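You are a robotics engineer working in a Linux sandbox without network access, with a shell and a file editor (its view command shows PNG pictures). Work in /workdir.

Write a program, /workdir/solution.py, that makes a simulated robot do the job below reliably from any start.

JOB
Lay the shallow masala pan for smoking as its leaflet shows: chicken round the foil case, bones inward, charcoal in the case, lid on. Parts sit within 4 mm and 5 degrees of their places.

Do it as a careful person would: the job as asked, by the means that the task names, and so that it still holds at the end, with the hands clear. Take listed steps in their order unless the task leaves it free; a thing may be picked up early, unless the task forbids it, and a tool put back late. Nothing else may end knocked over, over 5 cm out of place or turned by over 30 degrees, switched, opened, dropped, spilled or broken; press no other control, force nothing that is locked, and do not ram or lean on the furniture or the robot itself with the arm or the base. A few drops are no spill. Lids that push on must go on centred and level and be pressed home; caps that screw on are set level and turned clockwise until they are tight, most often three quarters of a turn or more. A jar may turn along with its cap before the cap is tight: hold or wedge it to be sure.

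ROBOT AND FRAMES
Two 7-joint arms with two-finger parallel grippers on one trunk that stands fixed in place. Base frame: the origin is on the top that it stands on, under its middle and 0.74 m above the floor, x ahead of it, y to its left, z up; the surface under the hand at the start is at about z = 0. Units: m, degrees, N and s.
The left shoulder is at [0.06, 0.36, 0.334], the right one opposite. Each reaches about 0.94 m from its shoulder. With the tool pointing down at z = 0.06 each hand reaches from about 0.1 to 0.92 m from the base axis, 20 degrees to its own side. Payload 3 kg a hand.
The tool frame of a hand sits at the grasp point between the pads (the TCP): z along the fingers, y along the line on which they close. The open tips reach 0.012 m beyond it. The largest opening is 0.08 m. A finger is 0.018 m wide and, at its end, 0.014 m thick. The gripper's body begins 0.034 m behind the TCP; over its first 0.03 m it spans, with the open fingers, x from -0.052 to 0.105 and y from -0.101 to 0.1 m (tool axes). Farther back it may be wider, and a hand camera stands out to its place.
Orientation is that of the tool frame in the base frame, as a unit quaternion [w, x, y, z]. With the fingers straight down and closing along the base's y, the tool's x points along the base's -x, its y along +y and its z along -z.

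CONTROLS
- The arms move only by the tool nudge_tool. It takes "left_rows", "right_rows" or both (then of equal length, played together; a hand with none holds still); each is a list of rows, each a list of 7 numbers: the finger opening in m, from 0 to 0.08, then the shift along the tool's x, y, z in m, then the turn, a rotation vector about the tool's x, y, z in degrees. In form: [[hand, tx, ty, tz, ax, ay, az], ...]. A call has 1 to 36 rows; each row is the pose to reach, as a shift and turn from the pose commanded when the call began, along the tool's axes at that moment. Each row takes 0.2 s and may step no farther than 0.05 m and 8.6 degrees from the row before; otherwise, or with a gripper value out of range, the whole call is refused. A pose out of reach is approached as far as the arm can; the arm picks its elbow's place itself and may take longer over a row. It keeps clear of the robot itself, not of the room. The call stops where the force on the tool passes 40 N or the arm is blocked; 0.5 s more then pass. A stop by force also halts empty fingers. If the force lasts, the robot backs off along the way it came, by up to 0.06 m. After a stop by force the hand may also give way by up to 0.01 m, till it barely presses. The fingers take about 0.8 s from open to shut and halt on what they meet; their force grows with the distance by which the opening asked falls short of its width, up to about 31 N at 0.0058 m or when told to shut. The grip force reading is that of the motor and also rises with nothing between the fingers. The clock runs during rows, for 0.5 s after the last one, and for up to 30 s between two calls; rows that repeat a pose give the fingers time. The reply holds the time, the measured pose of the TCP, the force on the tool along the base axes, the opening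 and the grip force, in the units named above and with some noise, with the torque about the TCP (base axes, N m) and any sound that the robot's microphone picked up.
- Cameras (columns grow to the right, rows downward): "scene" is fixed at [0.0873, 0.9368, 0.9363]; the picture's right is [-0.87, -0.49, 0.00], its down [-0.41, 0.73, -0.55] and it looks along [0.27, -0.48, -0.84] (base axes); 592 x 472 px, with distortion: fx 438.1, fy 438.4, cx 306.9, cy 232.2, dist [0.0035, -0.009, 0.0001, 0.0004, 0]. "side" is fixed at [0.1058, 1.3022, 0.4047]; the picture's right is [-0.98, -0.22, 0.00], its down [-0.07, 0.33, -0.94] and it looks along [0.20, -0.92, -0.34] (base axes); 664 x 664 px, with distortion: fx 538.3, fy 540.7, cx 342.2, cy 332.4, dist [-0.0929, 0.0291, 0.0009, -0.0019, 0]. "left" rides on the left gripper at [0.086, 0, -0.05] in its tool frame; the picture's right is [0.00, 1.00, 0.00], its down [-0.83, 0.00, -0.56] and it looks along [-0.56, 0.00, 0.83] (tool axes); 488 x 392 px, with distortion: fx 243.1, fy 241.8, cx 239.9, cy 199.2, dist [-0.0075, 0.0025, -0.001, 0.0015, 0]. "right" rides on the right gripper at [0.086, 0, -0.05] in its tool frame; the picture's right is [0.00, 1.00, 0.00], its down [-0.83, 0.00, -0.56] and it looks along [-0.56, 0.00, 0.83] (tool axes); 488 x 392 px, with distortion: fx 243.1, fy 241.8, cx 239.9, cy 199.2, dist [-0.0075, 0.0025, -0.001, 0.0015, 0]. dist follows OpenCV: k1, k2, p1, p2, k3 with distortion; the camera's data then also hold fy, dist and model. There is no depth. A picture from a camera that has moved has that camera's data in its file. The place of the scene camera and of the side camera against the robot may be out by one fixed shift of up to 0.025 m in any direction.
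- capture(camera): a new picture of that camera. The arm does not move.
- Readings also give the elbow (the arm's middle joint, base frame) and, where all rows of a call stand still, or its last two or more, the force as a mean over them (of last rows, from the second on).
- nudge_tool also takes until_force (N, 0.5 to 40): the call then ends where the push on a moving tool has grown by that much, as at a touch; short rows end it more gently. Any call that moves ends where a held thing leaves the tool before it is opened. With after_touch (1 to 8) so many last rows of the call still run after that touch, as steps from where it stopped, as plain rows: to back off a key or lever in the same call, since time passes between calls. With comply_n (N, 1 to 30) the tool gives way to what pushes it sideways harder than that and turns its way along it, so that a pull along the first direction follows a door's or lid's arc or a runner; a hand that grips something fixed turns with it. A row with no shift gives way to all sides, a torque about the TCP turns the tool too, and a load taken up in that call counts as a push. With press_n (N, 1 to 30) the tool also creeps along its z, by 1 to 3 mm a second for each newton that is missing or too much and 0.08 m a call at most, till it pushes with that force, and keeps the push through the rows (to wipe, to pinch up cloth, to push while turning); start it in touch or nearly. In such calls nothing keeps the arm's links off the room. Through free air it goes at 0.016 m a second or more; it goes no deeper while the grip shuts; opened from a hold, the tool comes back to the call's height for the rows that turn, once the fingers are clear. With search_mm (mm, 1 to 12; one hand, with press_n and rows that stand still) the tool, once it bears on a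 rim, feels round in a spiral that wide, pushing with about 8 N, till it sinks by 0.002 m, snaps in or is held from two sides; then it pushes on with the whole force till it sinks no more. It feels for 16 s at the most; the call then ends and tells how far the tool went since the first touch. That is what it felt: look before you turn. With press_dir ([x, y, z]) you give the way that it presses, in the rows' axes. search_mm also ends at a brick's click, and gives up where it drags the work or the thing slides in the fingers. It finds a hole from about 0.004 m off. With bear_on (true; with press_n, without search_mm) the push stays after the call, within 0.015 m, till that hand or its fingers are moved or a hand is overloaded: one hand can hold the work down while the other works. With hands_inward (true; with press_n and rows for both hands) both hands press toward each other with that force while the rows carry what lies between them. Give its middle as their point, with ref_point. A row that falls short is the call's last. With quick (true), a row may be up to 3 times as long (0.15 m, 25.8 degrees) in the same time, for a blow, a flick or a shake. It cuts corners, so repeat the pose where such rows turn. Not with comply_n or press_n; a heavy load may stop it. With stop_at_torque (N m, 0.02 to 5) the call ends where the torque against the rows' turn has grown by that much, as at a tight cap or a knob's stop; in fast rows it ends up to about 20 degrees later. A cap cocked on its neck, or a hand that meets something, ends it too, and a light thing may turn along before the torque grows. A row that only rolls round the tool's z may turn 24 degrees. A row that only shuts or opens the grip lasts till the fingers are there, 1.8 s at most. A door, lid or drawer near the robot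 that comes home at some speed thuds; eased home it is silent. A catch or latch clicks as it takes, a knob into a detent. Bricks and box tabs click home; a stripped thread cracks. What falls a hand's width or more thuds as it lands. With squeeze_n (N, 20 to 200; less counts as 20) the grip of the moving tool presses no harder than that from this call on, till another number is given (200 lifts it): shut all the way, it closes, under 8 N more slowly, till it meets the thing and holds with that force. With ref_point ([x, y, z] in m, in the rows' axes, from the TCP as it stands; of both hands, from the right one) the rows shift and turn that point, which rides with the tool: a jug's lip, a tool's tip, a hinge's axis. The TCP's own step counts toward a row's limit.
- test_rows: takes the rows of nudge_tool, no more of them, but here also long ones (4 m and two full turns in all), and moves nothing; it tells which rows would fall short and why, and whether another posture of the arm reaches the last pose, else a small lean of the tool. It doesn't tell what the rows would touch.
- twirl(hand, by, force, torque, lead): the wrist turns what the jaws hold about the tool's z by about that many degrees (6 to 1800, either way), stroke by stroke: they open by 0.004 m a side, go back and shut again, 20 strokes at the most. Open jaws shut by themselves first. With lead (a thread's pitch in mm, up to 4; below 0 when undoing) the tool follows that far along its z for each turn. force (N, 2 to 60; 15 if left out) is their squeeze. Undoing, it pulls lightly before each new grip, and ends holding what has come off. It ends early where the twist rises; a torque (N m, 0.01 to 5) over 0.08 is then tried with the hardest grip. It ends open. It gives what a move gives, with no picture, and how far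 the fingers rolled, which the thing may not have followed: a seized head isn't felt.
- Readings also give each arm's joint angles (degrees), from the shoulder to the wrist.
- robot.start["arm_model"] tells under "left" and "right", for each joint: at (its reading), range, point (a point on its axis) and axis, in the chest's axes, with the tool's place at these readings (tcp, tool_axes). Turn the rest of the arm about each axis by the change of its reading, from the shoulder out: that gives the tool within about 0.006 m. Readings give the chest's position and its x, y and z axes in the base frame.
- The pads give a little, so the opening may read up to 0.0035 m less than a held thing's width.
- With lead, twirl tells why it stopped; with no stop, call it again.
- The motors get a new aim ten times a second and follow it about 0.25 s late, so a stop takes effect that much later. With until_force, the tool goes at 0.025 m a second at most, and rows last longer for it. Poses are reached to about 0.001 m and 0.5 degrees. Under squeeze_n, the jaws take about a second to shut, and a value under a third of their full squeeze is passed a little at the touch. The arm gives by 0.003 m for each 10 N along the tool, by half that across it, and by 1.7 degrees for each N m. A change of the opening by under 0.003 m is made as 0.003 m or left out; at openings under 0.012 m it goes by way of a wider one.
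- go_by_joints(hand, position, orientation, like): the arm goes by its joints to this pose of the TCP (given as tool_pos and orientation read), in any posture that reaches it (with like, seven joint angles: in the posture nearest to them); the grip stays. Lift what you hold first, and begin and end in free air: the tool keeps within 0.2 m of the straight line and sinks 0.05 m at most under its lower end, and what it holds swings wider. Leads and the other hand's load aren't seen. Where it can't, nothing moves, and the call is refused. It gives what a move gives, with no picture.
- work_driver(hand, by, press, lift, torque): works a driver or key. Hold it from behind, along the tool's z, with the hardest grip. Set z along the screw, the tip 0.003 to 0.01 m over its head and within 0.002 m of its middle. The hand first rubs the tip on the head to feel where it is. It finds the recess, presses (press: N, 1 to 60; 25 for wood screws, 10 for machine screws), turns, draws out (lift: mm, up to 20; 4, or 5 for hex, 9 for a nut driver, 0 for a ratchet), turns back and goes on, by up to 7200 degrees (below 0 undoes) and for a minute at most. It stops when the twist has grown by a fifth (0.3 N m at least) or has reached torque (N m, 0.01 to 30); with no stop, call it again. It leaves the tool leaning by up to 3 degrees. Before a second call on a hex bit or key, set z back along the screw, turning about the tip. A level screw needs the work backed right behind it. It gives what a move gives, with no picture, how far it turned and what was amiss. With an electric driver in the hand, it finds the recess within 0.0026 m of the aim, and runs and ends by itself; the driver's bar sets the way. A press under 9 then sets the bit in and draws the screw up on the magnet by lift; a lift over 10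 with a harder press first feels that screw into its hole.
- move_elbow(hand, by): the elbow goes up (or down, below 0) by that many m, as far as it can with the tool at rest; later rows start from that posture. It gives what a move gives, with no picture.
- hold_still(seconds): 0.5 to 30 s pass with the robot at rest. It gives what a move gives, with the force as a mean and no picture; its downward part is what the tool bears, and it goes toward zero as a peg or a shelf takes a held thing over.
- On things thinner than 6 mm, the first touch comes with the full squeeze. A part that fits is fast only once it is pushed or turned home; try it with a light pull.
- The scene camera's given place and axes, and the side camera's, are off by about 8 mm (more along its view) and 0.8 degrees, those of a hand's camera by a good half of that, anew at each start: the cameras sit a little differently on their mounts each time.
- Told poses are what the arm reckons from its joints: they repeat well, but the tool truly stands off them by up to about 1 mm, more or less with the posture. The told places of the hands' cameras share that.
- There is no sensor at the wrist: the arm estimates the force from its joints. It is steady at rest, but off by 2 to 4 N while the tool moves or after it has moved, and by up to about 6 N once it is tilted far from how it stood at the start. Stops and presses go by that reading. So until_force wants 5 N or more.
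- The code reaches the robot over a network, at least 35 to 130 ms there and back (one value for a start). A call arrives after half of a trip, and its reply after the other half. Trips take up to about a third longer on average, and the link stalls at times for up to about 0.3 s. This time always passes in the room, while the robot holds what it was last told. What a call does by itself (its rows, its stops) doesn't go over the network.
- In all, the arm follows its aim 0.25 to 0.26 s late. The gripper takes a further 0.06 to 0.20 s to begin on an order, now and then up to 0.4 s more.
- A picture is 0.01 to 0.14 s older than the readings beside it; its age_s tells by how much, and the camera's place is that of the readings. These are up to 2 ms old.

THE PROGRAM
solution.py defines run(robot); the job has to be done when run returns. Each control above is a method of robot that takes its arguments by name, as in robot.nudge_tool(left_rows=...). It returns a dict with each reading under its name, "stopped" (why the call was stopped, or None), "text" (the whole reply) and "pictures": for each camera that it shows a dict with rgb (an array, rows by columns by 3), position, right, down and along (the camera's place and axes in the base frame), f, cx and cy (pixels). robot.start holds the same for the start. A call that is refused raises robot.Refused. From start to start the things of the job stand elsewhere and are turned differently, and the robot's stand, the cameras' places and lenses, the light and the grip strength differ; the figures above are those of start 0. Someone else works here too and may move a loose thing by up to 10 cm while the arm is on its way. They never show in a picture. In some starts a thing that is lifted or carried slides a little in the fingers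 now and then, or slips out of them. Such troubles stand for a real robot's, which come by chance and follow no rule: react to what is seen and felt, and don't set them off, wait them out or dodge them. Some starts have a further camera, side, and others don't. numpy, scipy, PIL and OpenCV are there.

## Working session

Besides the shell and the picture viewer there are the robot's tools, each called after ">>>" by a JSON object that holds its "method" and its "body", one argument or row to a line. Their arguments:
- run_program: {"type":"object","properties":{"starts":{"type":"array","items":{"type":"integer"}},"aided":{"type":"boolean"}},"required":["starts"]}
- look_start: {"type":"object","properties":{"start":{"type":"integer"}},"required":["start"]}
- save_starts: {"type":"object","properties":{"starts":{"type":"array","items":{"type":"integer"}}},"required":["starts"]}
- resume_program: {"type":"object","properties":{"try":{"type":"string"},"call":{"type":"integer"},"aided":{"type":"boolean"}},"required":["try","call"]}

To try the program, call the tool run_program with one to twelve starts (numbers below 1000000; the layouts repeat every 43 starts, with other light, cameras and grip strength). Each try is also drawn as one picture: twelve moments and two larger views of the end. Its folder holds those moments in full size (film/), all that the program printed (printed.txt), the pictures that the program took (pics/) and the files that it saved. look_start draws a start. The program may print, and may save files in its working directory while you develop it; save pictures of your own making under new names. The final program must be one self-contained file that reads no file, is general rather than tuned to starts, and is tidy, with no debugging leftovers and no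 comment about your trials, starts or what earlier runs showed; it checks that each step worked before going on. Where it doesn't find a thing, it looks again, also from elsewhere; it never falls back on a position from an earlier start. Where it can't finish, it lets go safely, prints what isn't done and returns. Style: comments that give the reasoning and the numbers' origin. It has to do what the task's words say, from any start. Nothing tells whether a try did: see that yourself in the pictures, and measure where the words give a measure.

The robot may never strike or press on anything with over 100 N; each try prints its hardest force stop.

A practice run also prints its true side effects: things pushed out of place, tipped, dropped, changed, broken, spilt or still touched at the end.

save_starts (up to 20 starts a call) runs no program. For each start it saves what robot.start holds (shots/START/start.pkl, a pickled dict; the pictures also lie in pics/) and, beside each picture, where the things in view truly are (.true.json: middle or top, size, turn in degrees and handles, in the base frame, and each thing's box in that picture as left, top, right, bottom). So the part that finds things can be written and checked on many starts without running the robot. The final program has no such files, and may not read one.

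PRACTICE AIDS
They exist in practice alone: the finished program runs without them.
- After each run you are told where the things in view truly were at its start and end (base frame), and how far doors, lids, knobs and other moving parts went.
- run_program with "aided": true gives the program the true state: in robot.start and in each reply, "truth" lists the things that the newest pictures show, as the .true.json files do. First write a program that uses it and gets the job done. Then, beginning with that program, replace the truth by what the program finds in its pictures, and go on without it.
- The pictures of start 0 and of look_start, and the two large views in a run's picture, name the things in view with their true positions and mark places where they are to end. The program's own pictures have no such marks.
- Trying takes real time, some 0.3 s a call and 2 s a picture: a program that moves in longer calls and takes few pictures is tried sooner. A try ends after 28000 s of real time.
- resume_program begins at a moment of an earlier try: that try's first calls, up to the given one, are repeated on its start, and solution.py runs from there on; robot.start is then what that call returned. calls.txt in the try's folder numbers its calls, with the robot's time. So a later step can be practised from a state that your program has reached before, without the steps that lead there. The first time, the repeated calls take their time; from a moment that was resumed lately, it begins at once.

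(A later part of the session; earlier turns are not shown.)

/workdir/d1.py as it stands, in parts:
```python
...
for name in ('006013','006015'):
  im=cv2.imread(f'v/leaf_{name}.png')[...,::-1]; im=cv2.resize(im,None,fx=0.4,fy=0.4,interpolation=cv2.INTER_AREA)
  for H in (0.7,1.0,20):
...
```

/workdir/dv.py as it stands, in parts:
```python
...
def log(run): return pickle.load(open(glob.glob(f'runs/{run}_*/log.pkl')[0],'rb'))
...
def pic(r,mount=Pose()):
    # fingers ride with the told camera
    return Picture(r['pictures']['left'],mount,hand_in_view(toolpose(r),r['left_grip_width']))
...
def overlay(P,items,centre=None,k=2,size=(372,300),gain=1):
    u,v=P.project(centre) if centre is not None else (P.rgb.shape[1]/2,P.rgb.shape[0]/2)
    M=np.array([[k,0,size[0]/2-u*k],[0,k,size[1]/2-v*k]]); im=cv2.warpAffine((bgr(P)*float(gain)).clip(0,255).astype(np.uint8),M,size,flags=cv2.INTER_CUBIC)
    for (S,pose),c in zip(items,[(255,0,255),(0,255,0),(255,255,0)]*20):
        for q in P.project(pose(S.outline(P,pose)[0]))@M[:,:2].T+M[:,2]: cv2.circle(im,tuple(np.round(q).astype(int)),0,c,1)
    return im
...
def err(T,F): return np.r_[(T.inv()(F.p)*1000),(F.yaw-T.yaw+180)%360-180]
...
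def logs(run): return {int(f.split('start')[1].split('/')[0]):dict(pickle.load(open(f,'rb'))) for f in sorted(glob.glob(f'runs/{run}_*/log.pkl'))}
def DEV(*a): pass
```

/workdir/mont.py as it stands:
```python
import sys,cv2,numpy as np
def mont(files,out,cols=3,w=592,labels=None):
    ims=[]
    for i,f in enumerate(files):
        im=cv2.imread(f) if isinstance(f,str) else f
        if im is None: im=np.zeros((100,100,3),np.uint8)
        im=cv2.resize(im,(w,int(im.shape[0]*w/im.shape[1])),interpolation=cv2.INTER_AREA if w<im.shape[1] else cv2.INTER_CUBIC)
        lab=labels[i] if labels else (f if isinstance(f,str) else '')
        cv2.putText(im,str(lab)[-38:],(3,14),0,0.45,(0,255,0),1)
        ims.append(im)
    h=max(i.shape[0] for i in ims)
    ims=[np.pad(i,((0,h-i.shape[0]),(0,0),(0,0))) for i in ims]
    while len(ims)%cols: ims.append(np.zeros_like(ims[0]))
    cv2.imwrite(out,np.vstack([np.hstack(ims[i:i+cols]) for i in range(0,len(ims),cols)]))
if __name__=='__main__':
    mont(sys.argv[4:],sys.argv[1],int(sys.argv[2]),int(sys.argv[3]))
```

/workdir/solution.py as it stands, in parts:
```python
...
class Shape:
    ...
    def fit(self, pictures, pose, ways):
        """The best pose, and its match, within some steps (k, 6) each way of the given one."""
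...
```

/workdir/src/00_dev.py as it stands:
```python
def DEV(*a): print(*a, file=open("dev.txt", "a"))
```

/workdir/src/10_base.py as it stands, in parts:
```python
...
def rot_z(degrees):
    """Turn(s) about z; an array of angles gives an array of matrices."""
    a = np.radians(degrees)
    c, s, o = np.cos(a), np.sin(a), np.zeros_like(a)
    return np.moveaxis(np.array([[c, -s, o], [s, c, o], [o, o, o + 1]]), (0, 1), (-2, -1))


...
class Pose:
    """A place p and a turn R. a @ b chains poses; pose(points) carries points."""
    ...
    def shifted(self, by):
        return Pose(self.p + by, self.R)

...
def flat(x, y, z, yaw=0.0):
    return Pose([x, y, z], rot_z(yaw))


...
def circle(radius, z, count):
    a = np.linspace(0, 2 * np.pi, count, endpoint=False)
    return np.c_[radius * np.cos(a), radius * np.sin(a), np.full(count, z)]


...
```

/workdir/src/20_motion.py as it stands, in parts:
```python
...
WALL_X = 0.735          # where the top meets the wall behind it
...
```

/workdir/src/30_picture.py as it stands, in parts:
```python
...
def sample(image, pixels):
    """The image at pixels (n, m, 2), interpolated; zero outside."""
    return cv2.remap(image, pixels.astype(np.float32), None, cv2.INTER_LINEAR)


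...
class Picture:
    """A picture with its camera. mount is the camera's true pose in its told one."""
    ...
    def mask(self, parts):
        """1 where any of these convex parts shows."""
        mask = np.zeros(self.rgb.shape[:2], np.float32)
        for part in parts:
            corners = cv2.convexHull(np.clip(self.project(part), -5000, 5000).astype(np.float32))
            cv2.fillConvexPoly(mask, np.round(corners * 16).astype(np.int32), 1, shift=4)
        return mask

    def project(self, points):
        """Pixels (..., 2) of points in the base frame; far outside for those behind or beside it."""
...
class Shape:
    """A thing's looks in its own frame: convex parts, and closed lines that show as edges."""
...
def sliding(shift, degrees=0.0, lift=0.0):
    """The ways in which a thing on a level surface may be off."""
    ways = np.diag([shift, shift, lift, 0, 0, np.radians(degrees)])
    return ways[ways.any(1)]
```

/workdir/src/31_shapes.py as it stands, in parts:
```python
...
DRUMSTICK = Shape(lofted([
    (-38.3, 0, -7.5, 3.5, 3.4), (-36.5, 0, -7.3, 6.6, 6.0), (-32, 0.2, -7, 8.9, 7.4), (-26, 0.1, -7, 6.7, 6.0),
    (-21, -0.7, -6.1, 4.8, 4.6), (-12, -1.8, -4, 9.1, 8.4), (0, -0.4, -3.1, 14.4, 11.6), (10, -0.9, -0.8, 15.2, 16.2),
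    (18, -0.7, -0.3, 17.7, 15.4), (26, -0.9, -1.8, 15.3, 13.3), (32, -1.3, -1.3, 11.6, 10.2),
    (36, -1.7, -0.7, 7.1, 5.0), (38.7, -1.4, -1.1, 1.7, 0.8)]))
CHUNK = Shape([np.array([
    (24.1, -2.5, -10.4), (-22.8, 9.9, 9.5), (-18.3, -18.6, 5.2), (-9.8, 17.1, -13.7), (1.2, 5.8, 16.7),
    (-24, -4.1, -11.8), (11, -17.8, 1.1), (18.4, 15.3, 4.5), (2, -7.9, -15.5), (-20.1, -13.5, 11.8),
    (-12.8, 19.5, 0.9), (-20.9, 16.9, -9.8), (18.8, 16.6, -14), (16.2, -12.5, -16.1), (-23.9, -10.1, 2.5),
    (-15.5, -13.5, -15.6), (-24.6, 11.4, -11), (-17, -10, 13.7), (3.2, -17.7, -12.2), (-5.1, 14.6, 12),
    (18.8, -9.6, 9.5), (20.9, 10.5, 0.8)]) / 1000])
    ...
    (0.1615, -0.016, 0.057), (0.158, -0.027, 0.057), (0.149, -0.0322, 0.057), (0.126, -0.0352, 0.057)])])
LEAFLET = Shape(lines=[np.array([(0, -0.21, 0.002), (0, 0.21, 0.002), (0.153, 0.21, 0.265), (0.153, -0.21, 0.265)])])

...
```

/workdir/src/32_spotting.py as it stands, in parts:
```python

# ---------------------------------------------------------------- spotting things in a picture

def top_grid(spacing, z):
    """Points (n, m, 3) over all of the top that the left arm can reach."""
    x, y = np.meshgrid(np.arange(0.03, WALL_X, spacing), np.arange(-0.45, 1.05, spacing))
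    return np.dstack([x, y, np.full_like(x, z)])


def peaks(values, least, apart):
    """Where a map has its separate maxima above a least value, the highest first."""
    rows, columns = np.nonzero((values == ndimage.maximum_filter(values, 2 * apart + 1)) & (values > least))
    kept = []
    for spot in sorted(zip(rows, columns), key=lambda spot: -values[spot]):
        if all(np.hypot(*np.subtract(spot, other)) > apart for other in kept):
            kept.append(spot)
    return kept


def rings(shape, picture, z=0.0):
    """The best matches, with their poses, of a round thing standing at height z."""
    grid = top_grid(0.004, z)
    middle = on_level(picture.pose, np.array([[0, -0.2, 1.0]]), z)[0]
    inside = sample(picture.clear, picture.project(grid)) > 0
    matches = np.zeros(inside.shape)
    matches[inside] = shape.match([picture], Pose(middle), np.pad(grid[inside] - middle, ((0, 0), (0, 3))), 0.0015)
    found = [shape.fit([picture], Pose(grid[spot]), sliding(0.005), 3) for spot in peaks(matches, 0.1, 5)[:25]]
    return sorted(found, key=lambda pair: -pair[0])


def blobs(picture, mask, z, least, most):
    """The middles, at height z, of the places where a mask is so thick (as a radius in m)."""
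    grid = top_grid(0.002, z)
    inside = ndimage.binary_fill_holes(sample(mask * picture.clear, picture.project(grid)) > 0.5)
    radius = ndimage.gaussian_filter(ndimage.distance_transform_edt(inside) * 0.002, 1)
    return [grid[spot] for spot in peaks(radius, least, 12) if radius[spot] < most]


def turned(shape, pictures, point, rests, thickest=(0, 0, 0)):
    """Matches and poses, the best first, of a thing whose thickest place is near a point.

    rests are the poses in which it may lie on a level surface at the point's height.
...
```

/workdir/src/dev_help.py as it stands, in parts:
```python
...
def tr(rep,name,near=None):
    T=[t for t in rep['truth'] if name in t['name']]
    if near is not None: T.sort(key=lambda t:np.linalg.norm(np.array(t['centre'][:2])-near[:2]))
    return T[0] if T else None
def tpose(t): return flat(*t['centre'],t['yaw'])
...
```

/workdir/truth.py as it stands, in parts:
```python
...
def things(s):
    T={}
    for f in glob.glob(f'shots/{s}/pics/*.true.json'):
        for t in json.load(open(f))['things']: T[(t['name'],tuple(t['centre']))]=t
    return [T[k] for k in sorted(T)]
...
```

View /workdir/v/a.png

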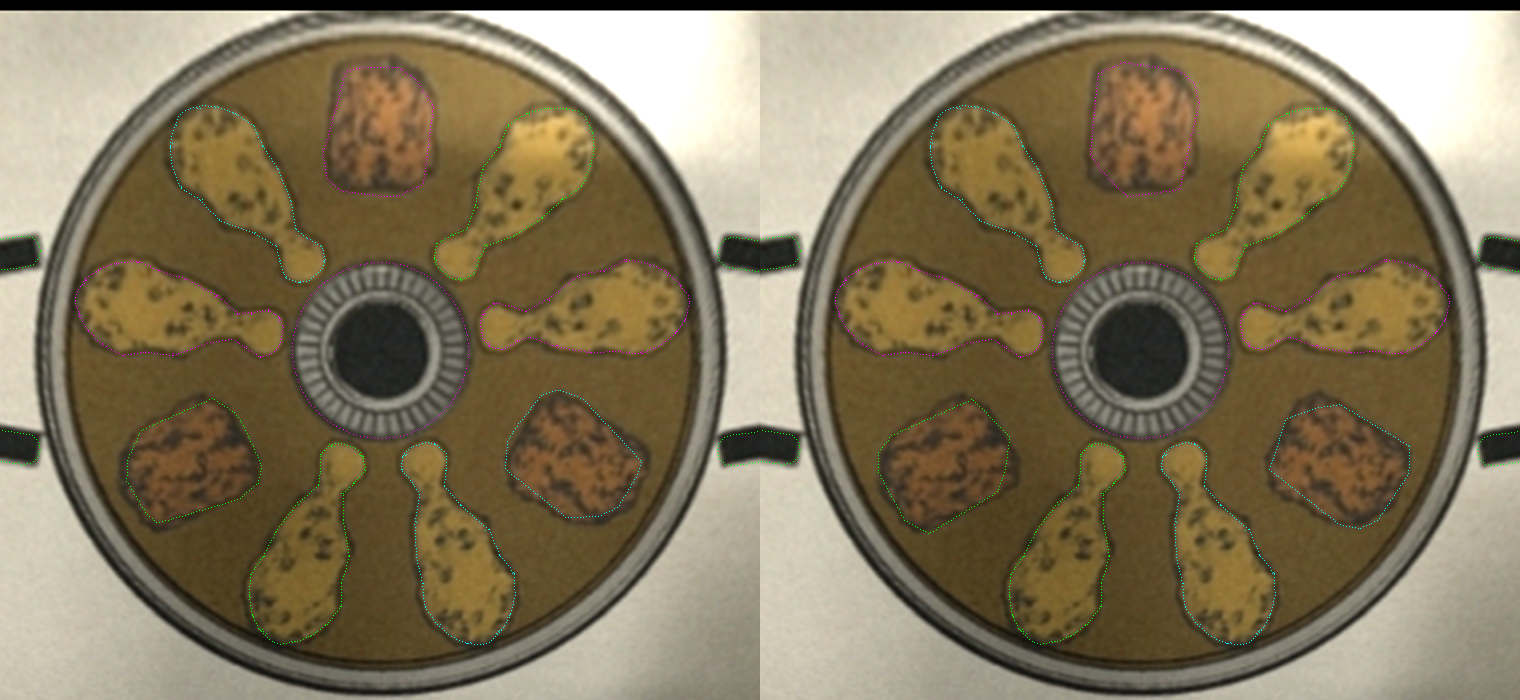

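```bash
cd /workdir; cat > d2.py <<'EOF'
from dv import *
ims=[]; sc=0.000743/2.5
def patch(im,c,a,r,k=0.00015,n=(620,380)):
    u,v=np.meshgrid((np.arange(n[0])-n[0]/2)*k,-(np.arange(n[1])-n[1]/2)*k)
    p=np.dstack([u+r,v])@rot_z(a)[:2,:2].T
    return cv2.remap(im,np.float32(c[0]+p[...,0]/sc),np.float32(c[1]-p[...,1]/sc),cv2.INTER_CUBIC).astype(float)
acc={'c':[], 'd':[]}
for name in ('006013','006015'):
    im=cv2.imread(f'v/leaf_{name}.png'); s=cv2.resize(im[...,::-1],None,fx=0.4,fy=0.4,interpolation=cv2.INTER_AREA)
    P=Picture(dict(rgb=s,position=[0,0,20],right=[1,0,0],down=[0,-1,0],along=[0,0,-1],f=20/0.000743,cx=263.2,cy=170))
    c=(P.project(Shape(lines=[circle(0.0335,0,80)]).fit([P],Pose(),sliding(0.006))[1].p)+0.5)*2.5-0.5; print(c)
    acc['c']+=[patch(im,c,a,0.083) for a in (90,210,330)]; acc['d']+=[patch(im,c,a,0.076) for a in (10,50,130,170,250,290)]
def draw(im,S,yaw):
    im=im.clip(0,255).astype(np.uint8).copy(); m=np.zeros(im.shape[:2],np.uint8)
    for p in S.parts:
        q=(p@rot_z(yaw).T)[:,:2]/0.00015*[1,-1]+[310,190]; cv2.fillConvexPoly(m,cv2.convexHull(q.astype(np.int32)),1)
    cv2.drawContours(im,cv2.findContours(m,0,1)[0],-1,(255,255,0),1); return im
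C=np.mean(acc['c'],0)*1.5; D=np.mean(acc['d'],0)*1.3
mont([draw(C,CHUNK,0),draw(C,CHUNK,180),draw(D,DRUMSTICK,0)],'v/a.png',2,620,['+x outward','flipped','drum'])
EOF
python3 d2.py
```

```text
[663.31258412 420.21837147]
[661.09185734 417.75538358]
```

View /workdir/v/a.png

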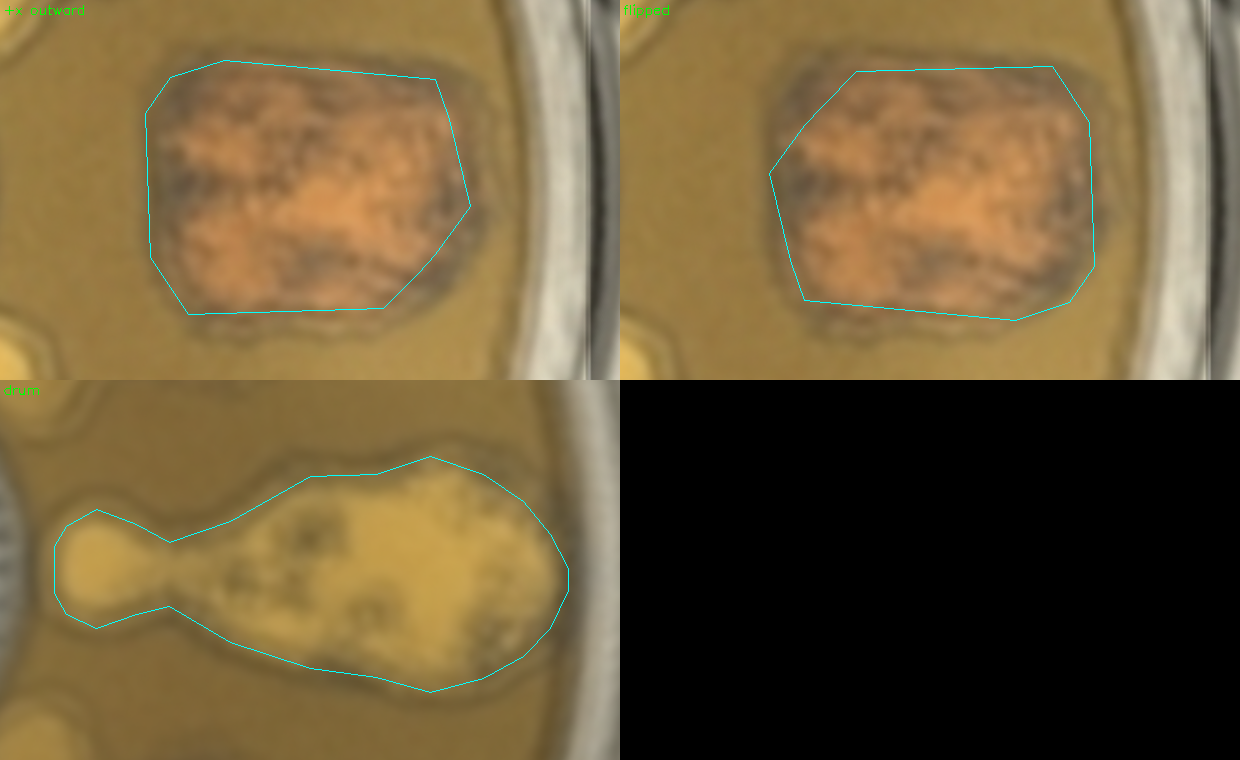

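```bash
cd /workdir; python3 - <<'EOF'
s=open('d2.py').read()
s=s.replace("print(c)\n","""
    cs=[(np.var([cv2.GaussianBlur(patch(im,(x,y),a,0.076,0.0006,(150,80)),(0,0),0.7).mean(2)/patch(im,(x,y),a,0.076,0.0006,(150,80)).mean() for a in (10,50,130,170,250,290)],0).mean(),x,y) for x in range(652,666) for y in range(416,430)]; c=min(cs)[1:]; print(c)
""").replace("-0.5; \n","-0.5\n")
open('d2.py','w').write(s)
EOF
python3 d2.py
```

```text
(658, 426)
(656, 425)
```

View /workdir/v/a.png

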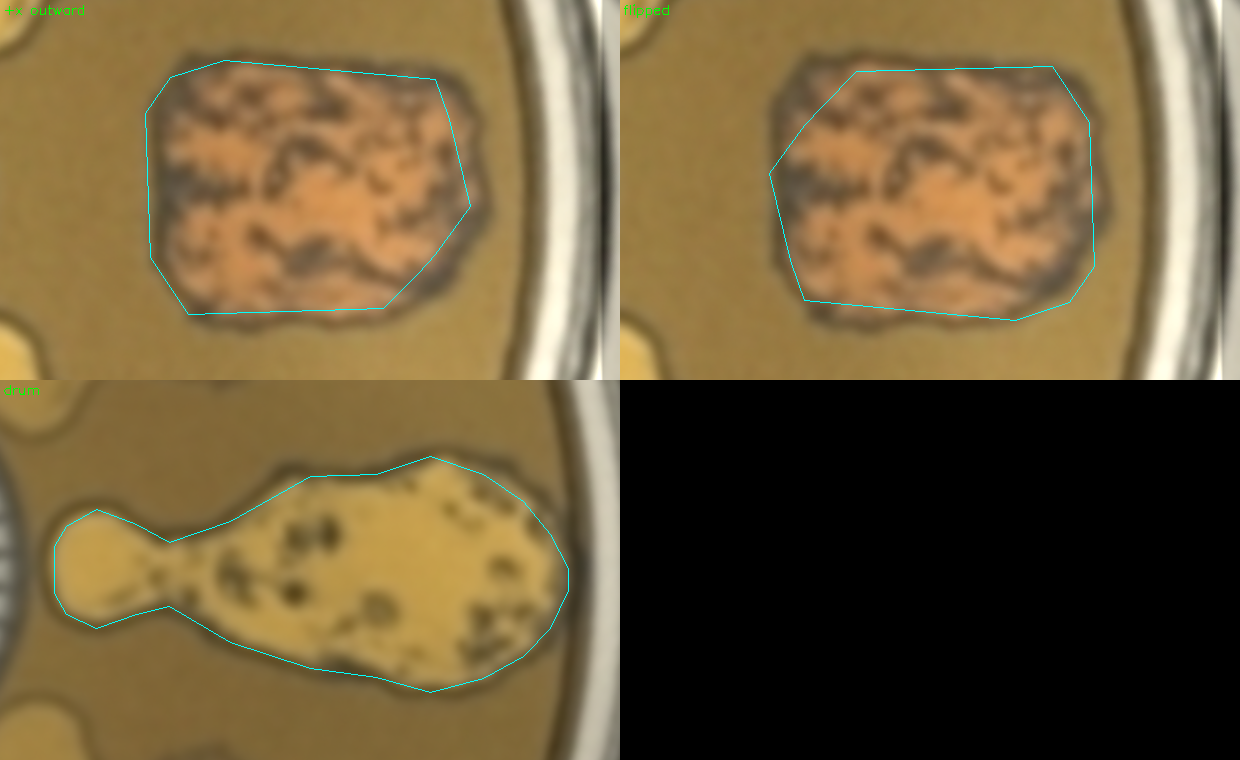

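```bash
cd /workdir; cat > d3.py <<'EOF'
from dv import *
G=logs('026'); MO={n:Pose(*v) for n,v in pickle.load(open('mounts026.pkl','rb')).items()}
print(sorted({t['name'] for D in G.values() for r in D.values() for t in r['truth']}))
ims=[]
def rect(a,b,z,r=0.012):
    return np.vstack([circle(r,z,24)[np.arange(6*k,6*k+7)%24]+[sx*(a-r),sy*(b-r),0] for k,(sx,sy) in enumerate([(1,1),(-1,1),(-1,-1),(1,-1)])])
for n in list(MO)[:6]:
    D=G[n]; P=pic(D['tray'],MO[n]); T=dict(truth=[t for r in D.values() for t in r['truth']]); t=tr(T,'tray')
    ts=list({tuple(t['centre']):t for t in T['truth'] if 'marinated' in t['name']}.values())
    c=np.mean([t['centre'] for t in ts],0); y=np.mean([t['yaw'] for t in ts]); print(n,t and (t['centre'],t['yaw'],t['size']),c.round(3),y)
    ims.append(overlay(P,[(Shape(lines=[rect(0.155,0.1125,0.012)]),flat(*c[:2],0,y))],c,1.6,(600,480)))
mont(ims,'v/a.png',3,600,list(MO))
EOF
python3 d3.py
```

```text
['charcoal chunk', 'chilli cup', 'coriander cup', 'cumin cup', 'domed pan lid', 'green tikka cube', 'light switch rocker', 'marinated drumstick', 'marinated thigh chunk', 'onion chunk', 'orange tikka cube', 'paneer cube', 'pepper cup', 'pleated foil case', 'shallow masala pan', 'smoking leaflet', 'steel chicken tray', 'three-armed handle']
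172 ([0.295, 0.727, 0.006], -90.0, [0.225, 0.31, 0.012]) [0.297 0.728 0.019] 0.0
176 ([0.302, 0.801, 0.006], -91.0, [0.225, 0.31, 0.012]) [0.304 0.803 0.019] -1.0
179 ([0.357, 0.753, 0.006], -92.0, [0.225, 0.31, 0.012]) [0.359 0.755 0.019] -2.0
187 ([0.292, 0.731, 0.006], -82.0, [0.225, 0.31, 0.012]) [0.293 0.733 0.019] 8.0
189 ([0.283, 0.729, 0.006], -75.0, [0.225, 0.31, 0.012]) [0.283 0.731 0.019] 15.0
205 ([0.255, 0.798, 0.006], -94.0, [0.225, 0.31, 0.012]) [0.256 0.8   0.019] -4.0
```

View /workdir/v/a.png

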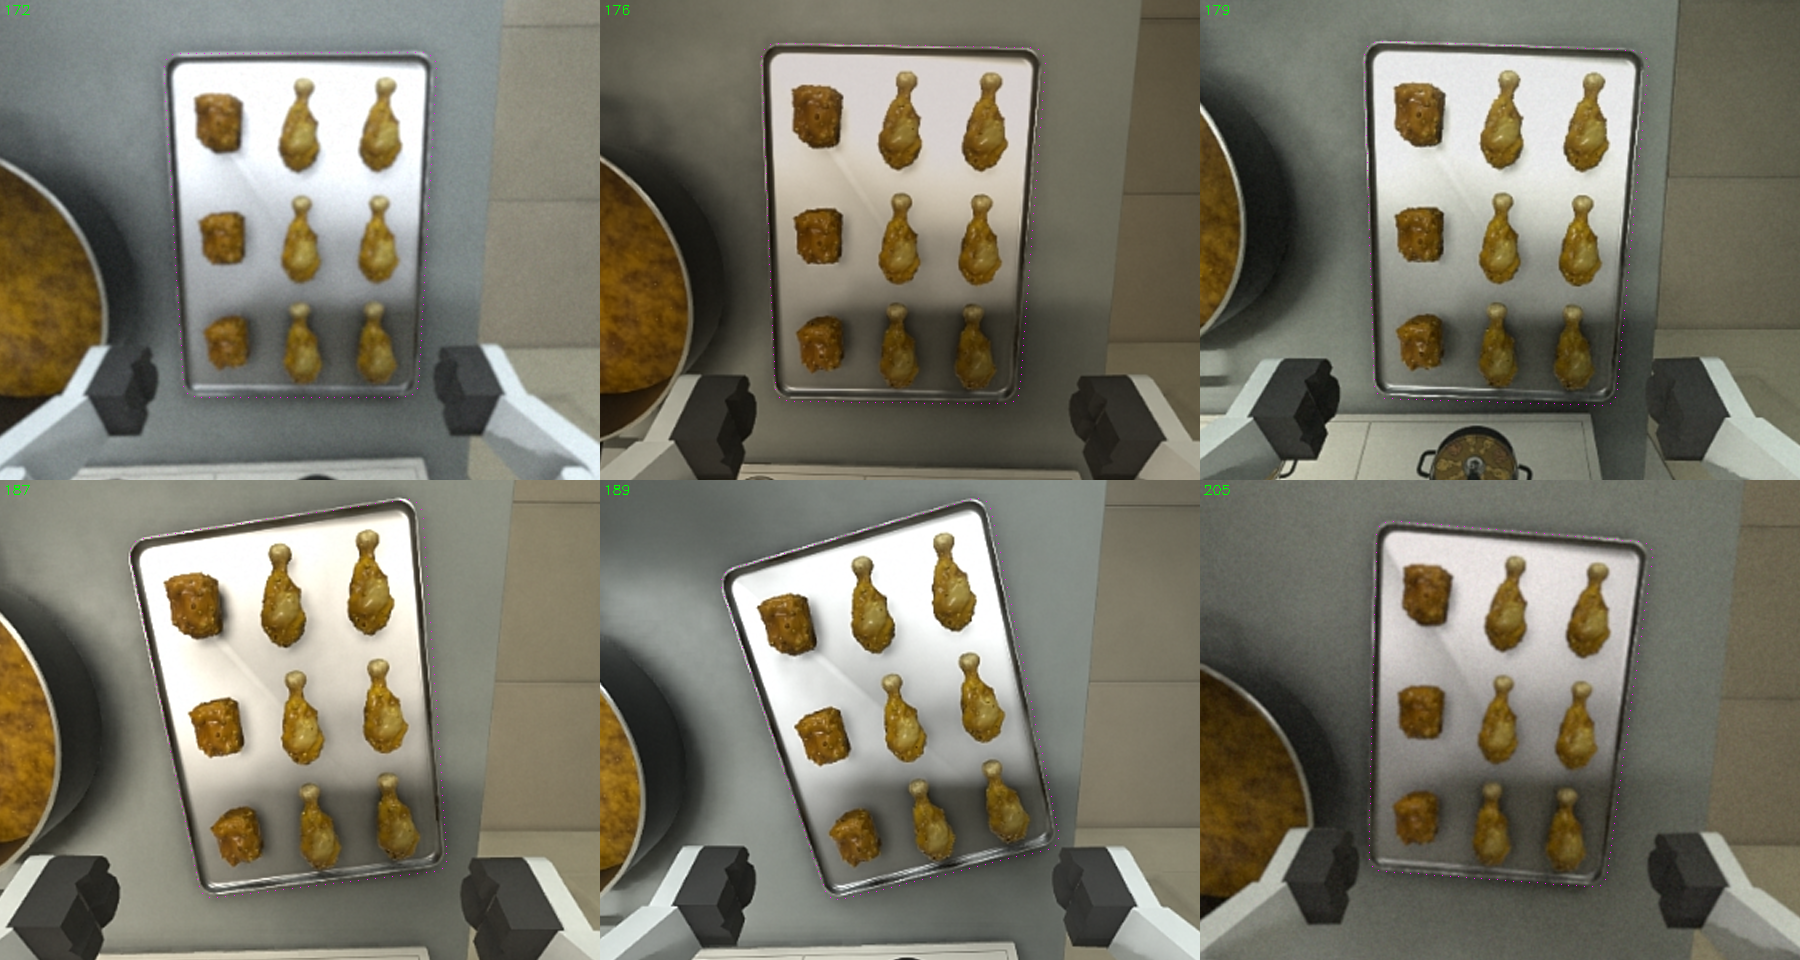

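```bash
cd /workdir; cp -r src src_old1; python3 - <<'EOF'
s=open('src/31_shapes.py').read()
s=s.replace('''LEAFLET = Shape(''','''TRAY = Shape(lines=[np.vstack([np.roll(circle(0.012, 0.011, 24), -6 * i, 0)[:7] + (0.142 * x, 0.0995 * y, 0)
                               for i, (x, y) in enumerate([(1, 1), (-1, 1), (-1, -1), (1, -1)])])])
LEAFLET = Shape(''')
open('src/31_shapes.py','w').write(s)
open('src/32_spotting.py','w').write('''

# ---------------------------------------------------------------- spotting things in a picture

def patch(picture, middle, reach, spacing):
    """Points (n, m, 3) round a middle, and which of them show and are within reach on the top."""
    x, y = np.meshgrid(*[np.arange(-reach, reach, spacing)] * 2)
    grid = middle + np.dstack([x, y, 0 * x])
    shown = sample(picture.clear, picture.project(grid)) > 0
    return grid, shown & (np.hypot(x, y) < reach) & (grid[..., 0] > 0.03) & (grid[..., 0] < WALL_X)


def peaks(values, least, apart):
    """Where a map has its separate maxima above a least value, the highest first."""
    rows, columns = np.nonzero((values == ndimage.maximum_filter(values, 2 * apart + 1)) & (values > least))
    kept = []
    for spot in sorted(zip(rows, columns), key=lambda spot: -values[spot]):
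        if all(np.hypot(*np.subtract(spot, other)) > apart for other in kept):
            kept.append(spot)
    return kept


def best_first(fits):
    return sorted(fits, key=lambda fit: -fit[0])


def sweep(shape, picture, middle, reach, rests, turn=0, spacing=0.004):
    """Matches and poses, the best first, of a shape anywhere within reach of a middle.

    rests are the ways in which it may lie there; turn is the step between the headings
    to try, or 0 for a round thing.
    """
    poses = [flat(*middle, yaw) @ rest for rest in rests for yaw in range(0, 360, turn or 360)]
    grid, inside = patch(picture, middle, reach, spacing)
    steps = np.pad(grid[inside] - middle, ((0, 0), (0, 3)))
    matches = np.zeros((*inside.shape, len(poses)), np.float32)
    for i, pose in enumerate(poses):
        matches[inside, i] = shape.match([picture], pose, steps, 0.35 * spacing)
    # The coarse grid can't tell a thing from its likeness turned about, so several ways are refined.
    matches = ndimage.maximum_filter(matches, (3, 3, 1))
    return best_first(
        best_first(shape.fit([picture], poses[i].shifted(grid[spot] - middle), sliding(2 * spacing, 0.7 * turn), 3)
                   for i in np.argsort(-matches[spot])[:4])[0]
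        for spot in peaks(ndimage.gaussian_filter(matches.max(2), 0.7), 0.1, 5)[:20])


def dark_spots(picture, middle, reach):
    """The places, the darkest first, of black things about 0.03 across."""
    grid, inside = patch(picture, middle, reach, 0.002)
    brightness = ndimage.uniform_filter(sample(picture.rgb.max(2), picture.project(grid)), 5) + 5
    # Two thirds of the surroundings must be brighter: that rules out the corners of larger dark things.
    around = [np.roll(brightness, step[:2].round().astype(int), (0, 1)) for step in circle(15, 0, 12)]
    contrast = np.sort(around, axis=0)[4] / brightness * ndimage.binary_erosion(inside, iterations=5)
    DEV("dark", [(grid[spot][:2].round(3).tolist(), round(float(contrast[spot]), 1)) for spot in peaks(contrast, 1.6, 12)][:8])
    return [grid[spot] for spot in peaks(contrast, 1.6, 12)]


def leaflets(picture):
    """The poses of the leaflets along the wall: the middle of each one's lower edge."""
    ways = np.array([[0.03, 0, 0, 0, 0, 0], [0, 0.03, 0, 0, 0, 0], [0, 0, 0, 0, 0, np.radians(5)]])
    found = []
    for match, pose in best_first(LEAFLET.fit([picture], flat(0.53, y, 0), ways) for y in np.arange(-0.7, 1.0, 0.05)):
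        if match > 1.0 and all(abs(pose.p[1] - other.p[1]) > 0.42 for other in found):
            found.append(pose)
    return found
''')
EOF
cat > d4.py <<'EOF'
from dv import *
import time
G=logs('026'); np.set_printoptions(precision=3); MO={n:Pose(*v) for n,v in pickle.load(open('mounts026.pkl','rb')).items()}
for n,m in MO.items():
    D=G[n]; P=pic(D['overview'],m); T=dict(truth=[t for r in D.values() for t in r['truth']]); t0=time.time()
    lf=leaflets(P); cover=P.mask([p(LEAFLET.lines[0]) for p in lf]); pan=np.array(tr(T,'masala')['centre']); lid=np.array(tr(T,'lid')['centre'])
    def free(p): return P.at(cover,p[None])[0]<0.5 and np.hypot(*(p-pan)[:2])>0.14 and np.hypot(*(p-lid)[:2])>0.135
    c=np.array(tr(T,'charcoal')['centre']); S=[b for b in dark_spots(P,np.array([0.35,0.3,0.015]),0.7) if free(b)]
    print(n,[p.p[1].round(2) for p in lf],'coal',[(b-c)[:2].round(3).tolist() for b in S[:4]],round(time.time()-t0,1)); t0=time.time()
    t=tr(T,'tray'); R=sweep(TRAY,P,np.array([0.3,0.3,0]),0.7,[Pose()],6,0.012); print('   tray',[(round(s,2),(p.p-t['centre'])[:2].round(3).tolist(),round(p.yaw-t['yaw']-90)) for s,p in R[:3]],round(time.time()-t0,1)); t0=time.time()
    P=pic(D['tray'],m); R=sweep(TRAY,P,np.r_[t['centre'][:2],0]+[0.01,0.01,0],0.04,[Pose()],6,0.012); print('   tray',[(round(s,2),(p.p-t['centre'])[:2].round(3).tolist(),round(p.yaw-t['yaw']-90)) for s,p in R[:1]],round(time.time()-t0,1)); t0=time.time()
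    ts=list({tuple(t['centre']):t for t in T['truth'] if 'marinated' in t['name']}.values())
    for S,k,h in ((DRUMSTICK,'drum',0.0155),(CHUNK,'thigh',0.0158)):
        R=sweep(S,P,np.r_[t['centre'][:2],0.004],0.2,[Pose([0,0,h])],15); o='   '+k
        for s,p in R[:(8 if k=='drum' else 6)]:
            u=min(ts,key=lambda t:np.linalg.norm(p.p[:2]-t['centre'][:2])); e=err(tpose(u),p)
            o+=f" {s:.2f}:"+(f"{np.hypot(*e[:2]):.1f}/{e[3]:.0f}" if k in u['name'] and np.hypot(*e[:2])<8 else 'X' if np.hypot(*e[:2])<30 else 'Y')
        print(o,round(time.time()-t0,1)); t0=time.time()
EOF
python3 d4.py | sed 's/np.float64//g'
```

```text
172 [(-0.38), (0.64)] coal [[-0.007, 0.006], [-0.285, 0.462], [0.027, -0.232], [0.113, -0.194]] 1.3
   tray [(1.23, [0.001, -0.008], -180), (1.11, [0.283, -1.076], 137), (0.96, [0.075, -0.848], -179)] 5.1
   tray [(1.11, [0.008, 0.007], -180)] 0.3
   drum 1.36:0.4/-0 1.24:0.9/0 1.09:1.2/-0 1.05:1.7/-0 0.72:1.8/0 0.72:1.7/1 0.65:X 0.60:X 3.0
   thigh 1.89:1.3/0 1.72:1.4/0 1.12:1.3/0 1.01:X 0.98:X 0.90:X 1.3
176 [(-0.28), (0.77)] coal [[-0.012, 0.004], [-0.422, 0.14], [-0.27, -0.648], [-0.204, -0.686]] 1.0
   tray [(1.37, [0.003, 0.001], 180), (1.35, [0.079, -1.043], 1), (1.14, [0.064, -0.82], 1)] 4.5
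   tray [(1.21, [0.008, 0.007], 180)] 0.3
   drum 1.51:0.9/-0 1.49:1.0/0 1.39:0.7/0 1.38:0.9/-0 0.78:1.3/0 0.77:1.6/1 0.71:X 0.62:X 3.4
   thigh 2.20:0.9/-0 2.18:0.0/0 1.36:0.7/1 1.12:X 1.11:X 1.00:X 1.5
179 [(-0.38), (0.63)] coal [[-0.004, 0.014], [-0.42, 0.314], [-0.102, -0.182], [-0.35, -0.182]] 1.1
   tray [(1.35, [0.208, -1.098], 138), (1.34, [0.0, -0.008], 0), (1.25, [-0.264, 0.066], 90)] 4.5
   tray [(1.2, [0.001, 0.008], 180)] 0.3
   drum 1.55:0.2/0 1.37:0.9/1 1.35:0.9/-0 1.32:1.3/1 0.70:1.0/2 0.65:2.0/2 0.63:X 0.62:X 3.3
   thigh 2.12:0.6/-0 2.06:0.9/0 1.38:1.2/2 1.11:X 1.06:X 0.97:X 1.4
187 [(-0.38), (0.65)] coal [[0.0, 0.013], [0.1, -0.199], [-0.238, -0.039], [0.008, -0.229]] 1.1
   tray [(1.35, [0.002, -0.003], -180), (1.17, [0.073, -0.853], -8), (0.91, [0.198, -1.006], -53)] 5.0
   tray [(1.18, [0.006, 0.008], -180)] 0.3
   drum 1.53:0.4/1 1.43:0.7/0 1.41:1.4/0 1.24:1.0/1 0.76:3.0/2 0.72:2.9/2 0.64:X 0.60:X 3.2
   thigh 2.12:1.5/0 1.84:1.1/0 1.40:1.9/4 1.16:X 1.04:X 0.97:X 1.6
189 [(-0.38), (0.64)] coal [[-0.015, 0.003], [-0.295, 0.353], [-0.295, 0.315], [0.031, -0.105]] 1.1
   tray [(1.41, [0.284, -1.077], -59), (1.33, [0.003, -0.009], 0), (1.2, [0.082, -0.85], 165)] 4.7
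   tray [(1.2, [0.004, 0.009], 0)] 0.3
   drum 1.52:1.7/1 1.47:0.4/0 1.40:1.3/0 1.34:1.9/0 0.83:2.2/-1 0.82:2.1/1 0.81:Y 0.68:X 3.5
   thigh 2.19:1.7/0 2.07:1.4/0 1.33:1.4/2 1.15:X 1.15:X 1.05:X 1.6
205 [(-0.28), (0.75)] coal [[0.001, -0.013], [-0.431, 0.091], [-0.435, 0.051], [-0.409, 0.233]] 1.2
   tray [(1.07, [0.125, -1.041], 184), (1.03, [0.002, 0.002], 180), (0.97, [0.11, -0.818], 4)] 5.6
   tray [(1.04, [0.008, 0.006], 180)] 0.4
   drum 1.38:1.1/0 1.26:1.3/0 1.04:0.5/0 1.01:0.2/3 0.73:0.8/0 0.72:0.3/1 0.69:Y 0.60:X 3.3
   thigh 1.88:1.0/1 1.79:0.8/0 1.18:0.0/3 1.04:X 0.98:X 0.83:X 1.5
208 [(-0.38), (0.65)] coal [[-0.011, 0.005], [-0.421, 0.151], [-0.423, 0.115], [-0.031, -0.517]] 1.1
   tray [(1.52, [-0.004, 0.002], -1), (1.2, [0.138, -0.863], 180), (1.04, [0.419, -1.06], 90)] 5.3
   tray [(1.23, [0.006, 0.007], 179)] 0.3
   drum 1.57:0.8/-0 1.49:1.3/0 1.28:0.5/-0 1.25:1.0/-1 0.96:0.9/-0 0.89:0.8/-1 0.64:X 0.62:X 3.5
   thigh 2.16:1.0/-0 2.11:0.1/-0 1.41:0.4/2 1.10:X 1.08:X 0.93:X 1.6
212 [(-0.38), (0.62)] coal [[-0.003, 0.008], [-0.469, 0.39], [-0.471, 0.354], [0.093, -0.362]] 1.1
   tray [(1.31, [0.002, -0.008], 180), (1.17, [0.299, -1.068], -43), (1.07, [0.104, -0.848], 180)] 4.8
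   tray [(1.15, [0.007, 0.007], 180)] 0.3
   drum 1.53:0.9/-0 1.36:1.2/-0 1.23:1.2/0 1.23:0.4/-0 0.83:0.9/-2 0.78:0.4/-1 0.63:X 0.59:X 3.3
   thigh 1.95:1.0/-1 1.86:0.7/-0 1.23:0.4/2 1.08:X 1.02:X 0.87:X 1.5
```

```bash
cd /workdir; cat c3.py; python3 - <<'EOF'
from dv import *
for r in ('019','020','021','023','025'): print(r,[t for t,_ in log(r)][:70])
EOF
```

```text
from dv import *
import time
rng=np.random.default_rng(0)
for run in ('020','019'):
    m=mount_of(run); print(mstr(m)); R={}; t0=time.time()
    for tag,r in log(run):
        kind=tag.split()[-1]
        if not(tag[0].isdigit() or tag.startswith('pan')) or kind in('up','over','near','shut','round'): continue
        P=pic(r,m); ts=[t for t in r['truth'] if 'marinated' in t['name']]
        ts.sort(key=lambda t:np.linalg.norm(np.array(t['centre'][:2])-r['left_tool_pos'][:2]))
        if not tag.startswith('pan'):
            ts=ts[:1]
            if kind=='set' and 'pre' not in tag: ts=[t for t in r['truth'] if 'marinated' in t['name'] and np.linalg.norm(np.array(t['centre'])-last)<0.004]
            if ts: last=np.array(ts[0]['centre'])
        for t in ts:
            S=DRUMSTICK if 'drum' in t['name'] else CHUNK; T=tpose(t); T.p[2]=(0.0195 if S is DRUMSTICK else 0.0198)+0.004*(t['centre'][2]>0.0215)
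            G=T.nudged(np.r_[rng.uniform(-1,1,2)*0.005,0,0,0,rng.uniform(-.15,.15)])
            F,sc=S.fit([P],G,sliding(0.008,14))
            R.setdefault((t['name'][10:15],('pre ' if 'pre' in tag else '')+(kind if not tag.startswith('pan') else tag)),[]).append(np.r_[err(T,F)[[0,1,3]],sc])
    for k,v in sorted(R.items()):
        v=np.array(v); print(run,k,len(v),'mean',v.mean(0).round(1),'sd',v.std(0).round(1),'max',abs(v).max(0).round(1)[:3],'minscore',v[:,3].min().round(2))
    print(time.time()-t0)
019 ['case hover', 'case low', 'case round', 'case up', 'case over', 'case near', 'case off', 'case set', '0 hover', '0 low', '0 round', '0 up', '0 over', '0 near', '0 off', '0 set', '1 hover', '1 low', '1 round', '1 up', '1 over', '1 near', '1 off', '1 set', '2 hover', '2 low', '2 round', '2 up', '2 over', '2 near', '2 off', '2 set', '3 hover', '3 low', '3 round', '3 up', '3 over', '3 near', '3 off', '3 set', '4 hover', '4 low', '4 round', '4 up', '4 over', '4 near', '4 off', '4 set', '5 hover', '5 low', '5 round', '5 up', '5 over', '5 near', '5 off', '5 set', '6pre hover', '6pre low', '6pre round', '6pre up', '6pre over', '6pre near', '6pre off', '6pre set', '6 hover', '6 low', '6 round', '6 up']
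020 ['overview', 'calib 180', 'calib 90', 'calib -90', 'case hover', 'case low', 'case shut', 'case over', 'case near', 'case off', 'case set', '0 hover', '0 low', '0 shut', '0 over', '0 near', '0 off', '0 set', '1 hover', '1 low', '1 shut', '1 over', '1 near', '1 off', '1 set', '2 hover', '2 low', '2 shut', '2 over', '2 near', '2 off', '2 set', '3 hover', '3 low', '3 shut', '3 over', '3 near', '3 off', '3 set', '4 hover', '4 low', '4 shut', '4 over', '4 near', '4 off', '4 set', '5 hover', '5 low', '5 shut', '5 over', '5 near', '5 off', '5 set', '6pre hover', '6pre low', '6pre shut', '6pre over', '6pre near', '6pre off', '6pre set', '6 hover', '6 low', '6 shut', '6 over', '6 near', '6 off', '6 set', '7pre hover', '7pre low', '7pre shut']
021 ['coal0 hover', 'coal0 low', 'coal0 shut', 'coal0 over', 'coal0 near', 'coal0 off', 'coal0 set', 'coal1 hover', 'coal1 low', 'coal1 shut', 'coal1 over', 'coal1 near', 'coal1 off', 'coal1 set', 'stand 180 80', 'stand 180 40', 'stand 90 80', 'stand 90 40', 'stand 0 80', 'stand 0 40', 'stand -90 80', 'stand -90 40', 'coal2 hover', 'coal2 low', 'coal2 shut', 'coal2 over', 'coal2 near', 'coal2 off', 'coal2 set', 'lid hover', 'lid low', 'lid shut']
023 ['case hover', 'case low', 'case shut', 'case over', 'case near', 'case off', 'case set', 'coal1 hover', 'coal1 low', 'coal1 shut', 'coal1 over', 'coal1 near', 'coal1 off', 'coal1 set', 'coal2 hover', 'coal2 low', 'coal2 shut', 'coal2 over', 'near 2 0.0003', 'rest 2 0.0003', 'near 0 0.0003', 'rest 0 0.0003', 'near 1 0.0003', 'rest 1 0.0003', 'near 2 0.0003', 'rest 2 0.0003', 'near 3 0.0003', 'rest 3 0.0003', 'near 4 0.0003', 'rest 4 0.0003', 'near 6 0.0003', 'rest 6 0.0003', 'near 0 0.001', 'rest 0 0.001', 'near 1 0.001', 'rest 1 0.001', 'near 2 0.001', 'rest 2 0.001', 'near 3 0.001', 'rest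 3 0.001', 'near 4 0.001', 'rest 4 0.001', 'near 6 0.001', 'rest 6 0.001', 'near 0 -0.0005', 'rest 0 -0.0005', 'near 1 -0.0005', 'rest 1 -0.0005', 'near 2 -0.0005', 'rest 2 -0.0005', 'near 3 -0.0005', 'rest 3 -0.0005', 'near 4 -0.0005', 'rest 4 -0.0005', 'near 6 -0.0005', 'rest 6 -0.0005', 'near 0 0.0003', 'rest 0 0.0003', 'near 1 0.0003', 'rest 1 0.0003', 'near 2 0.0003', 'rest 2 0.0003', 'near 3 0.0003', 'rest 3 0.0003', 'near 4 0.0003', 'rest 4 0.0003', 'near 6 0.0003', 'rest 6 0.0003']
025 ['case hover', 'case low', 'case shut', 'case over', 'case near', 'case off', 'case set', 'coal1 hover', 'coal1 low', 'coal1 shut', 'coal1 over', 'coal1 near', 'coal1 off', 'coal1 set', 'coal2 hover', 'coal2 low', 'coal2 shut', 'coal2 over', 'near 0', 'open 0', 'pushed 0', 'rest 0', 'near 1', 'open 1', 'pushed 1', 'rest 1', 'near 2', 'open 2', 'pushed 2', 'rest 2', 'near 3', 'open 3', 'pushed 3', 'rest 3', 'near 4', 'open 4', 'pushed 4', 'rest 4', 'near 5', 'open 5', 'pushed 5', 'rest 5', 'near 6', 'open 6', 'pushed 6', 'rest 6', 'near 7', 'open 7', 'pushed 7', 'rest 7', 'near 8', 'open 8', 'pushed 8', 'rest 8', 'near 9', 'open 9', 'pushed 9', 'rest 9', 'near 10', 'open 10', 'pushed 10', 'rest 10', 'near 11', 'open 11', 'pushed 11', 'rest 11', 'near 12', 'open 12', 'pushed 12', 'rest 12']
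```

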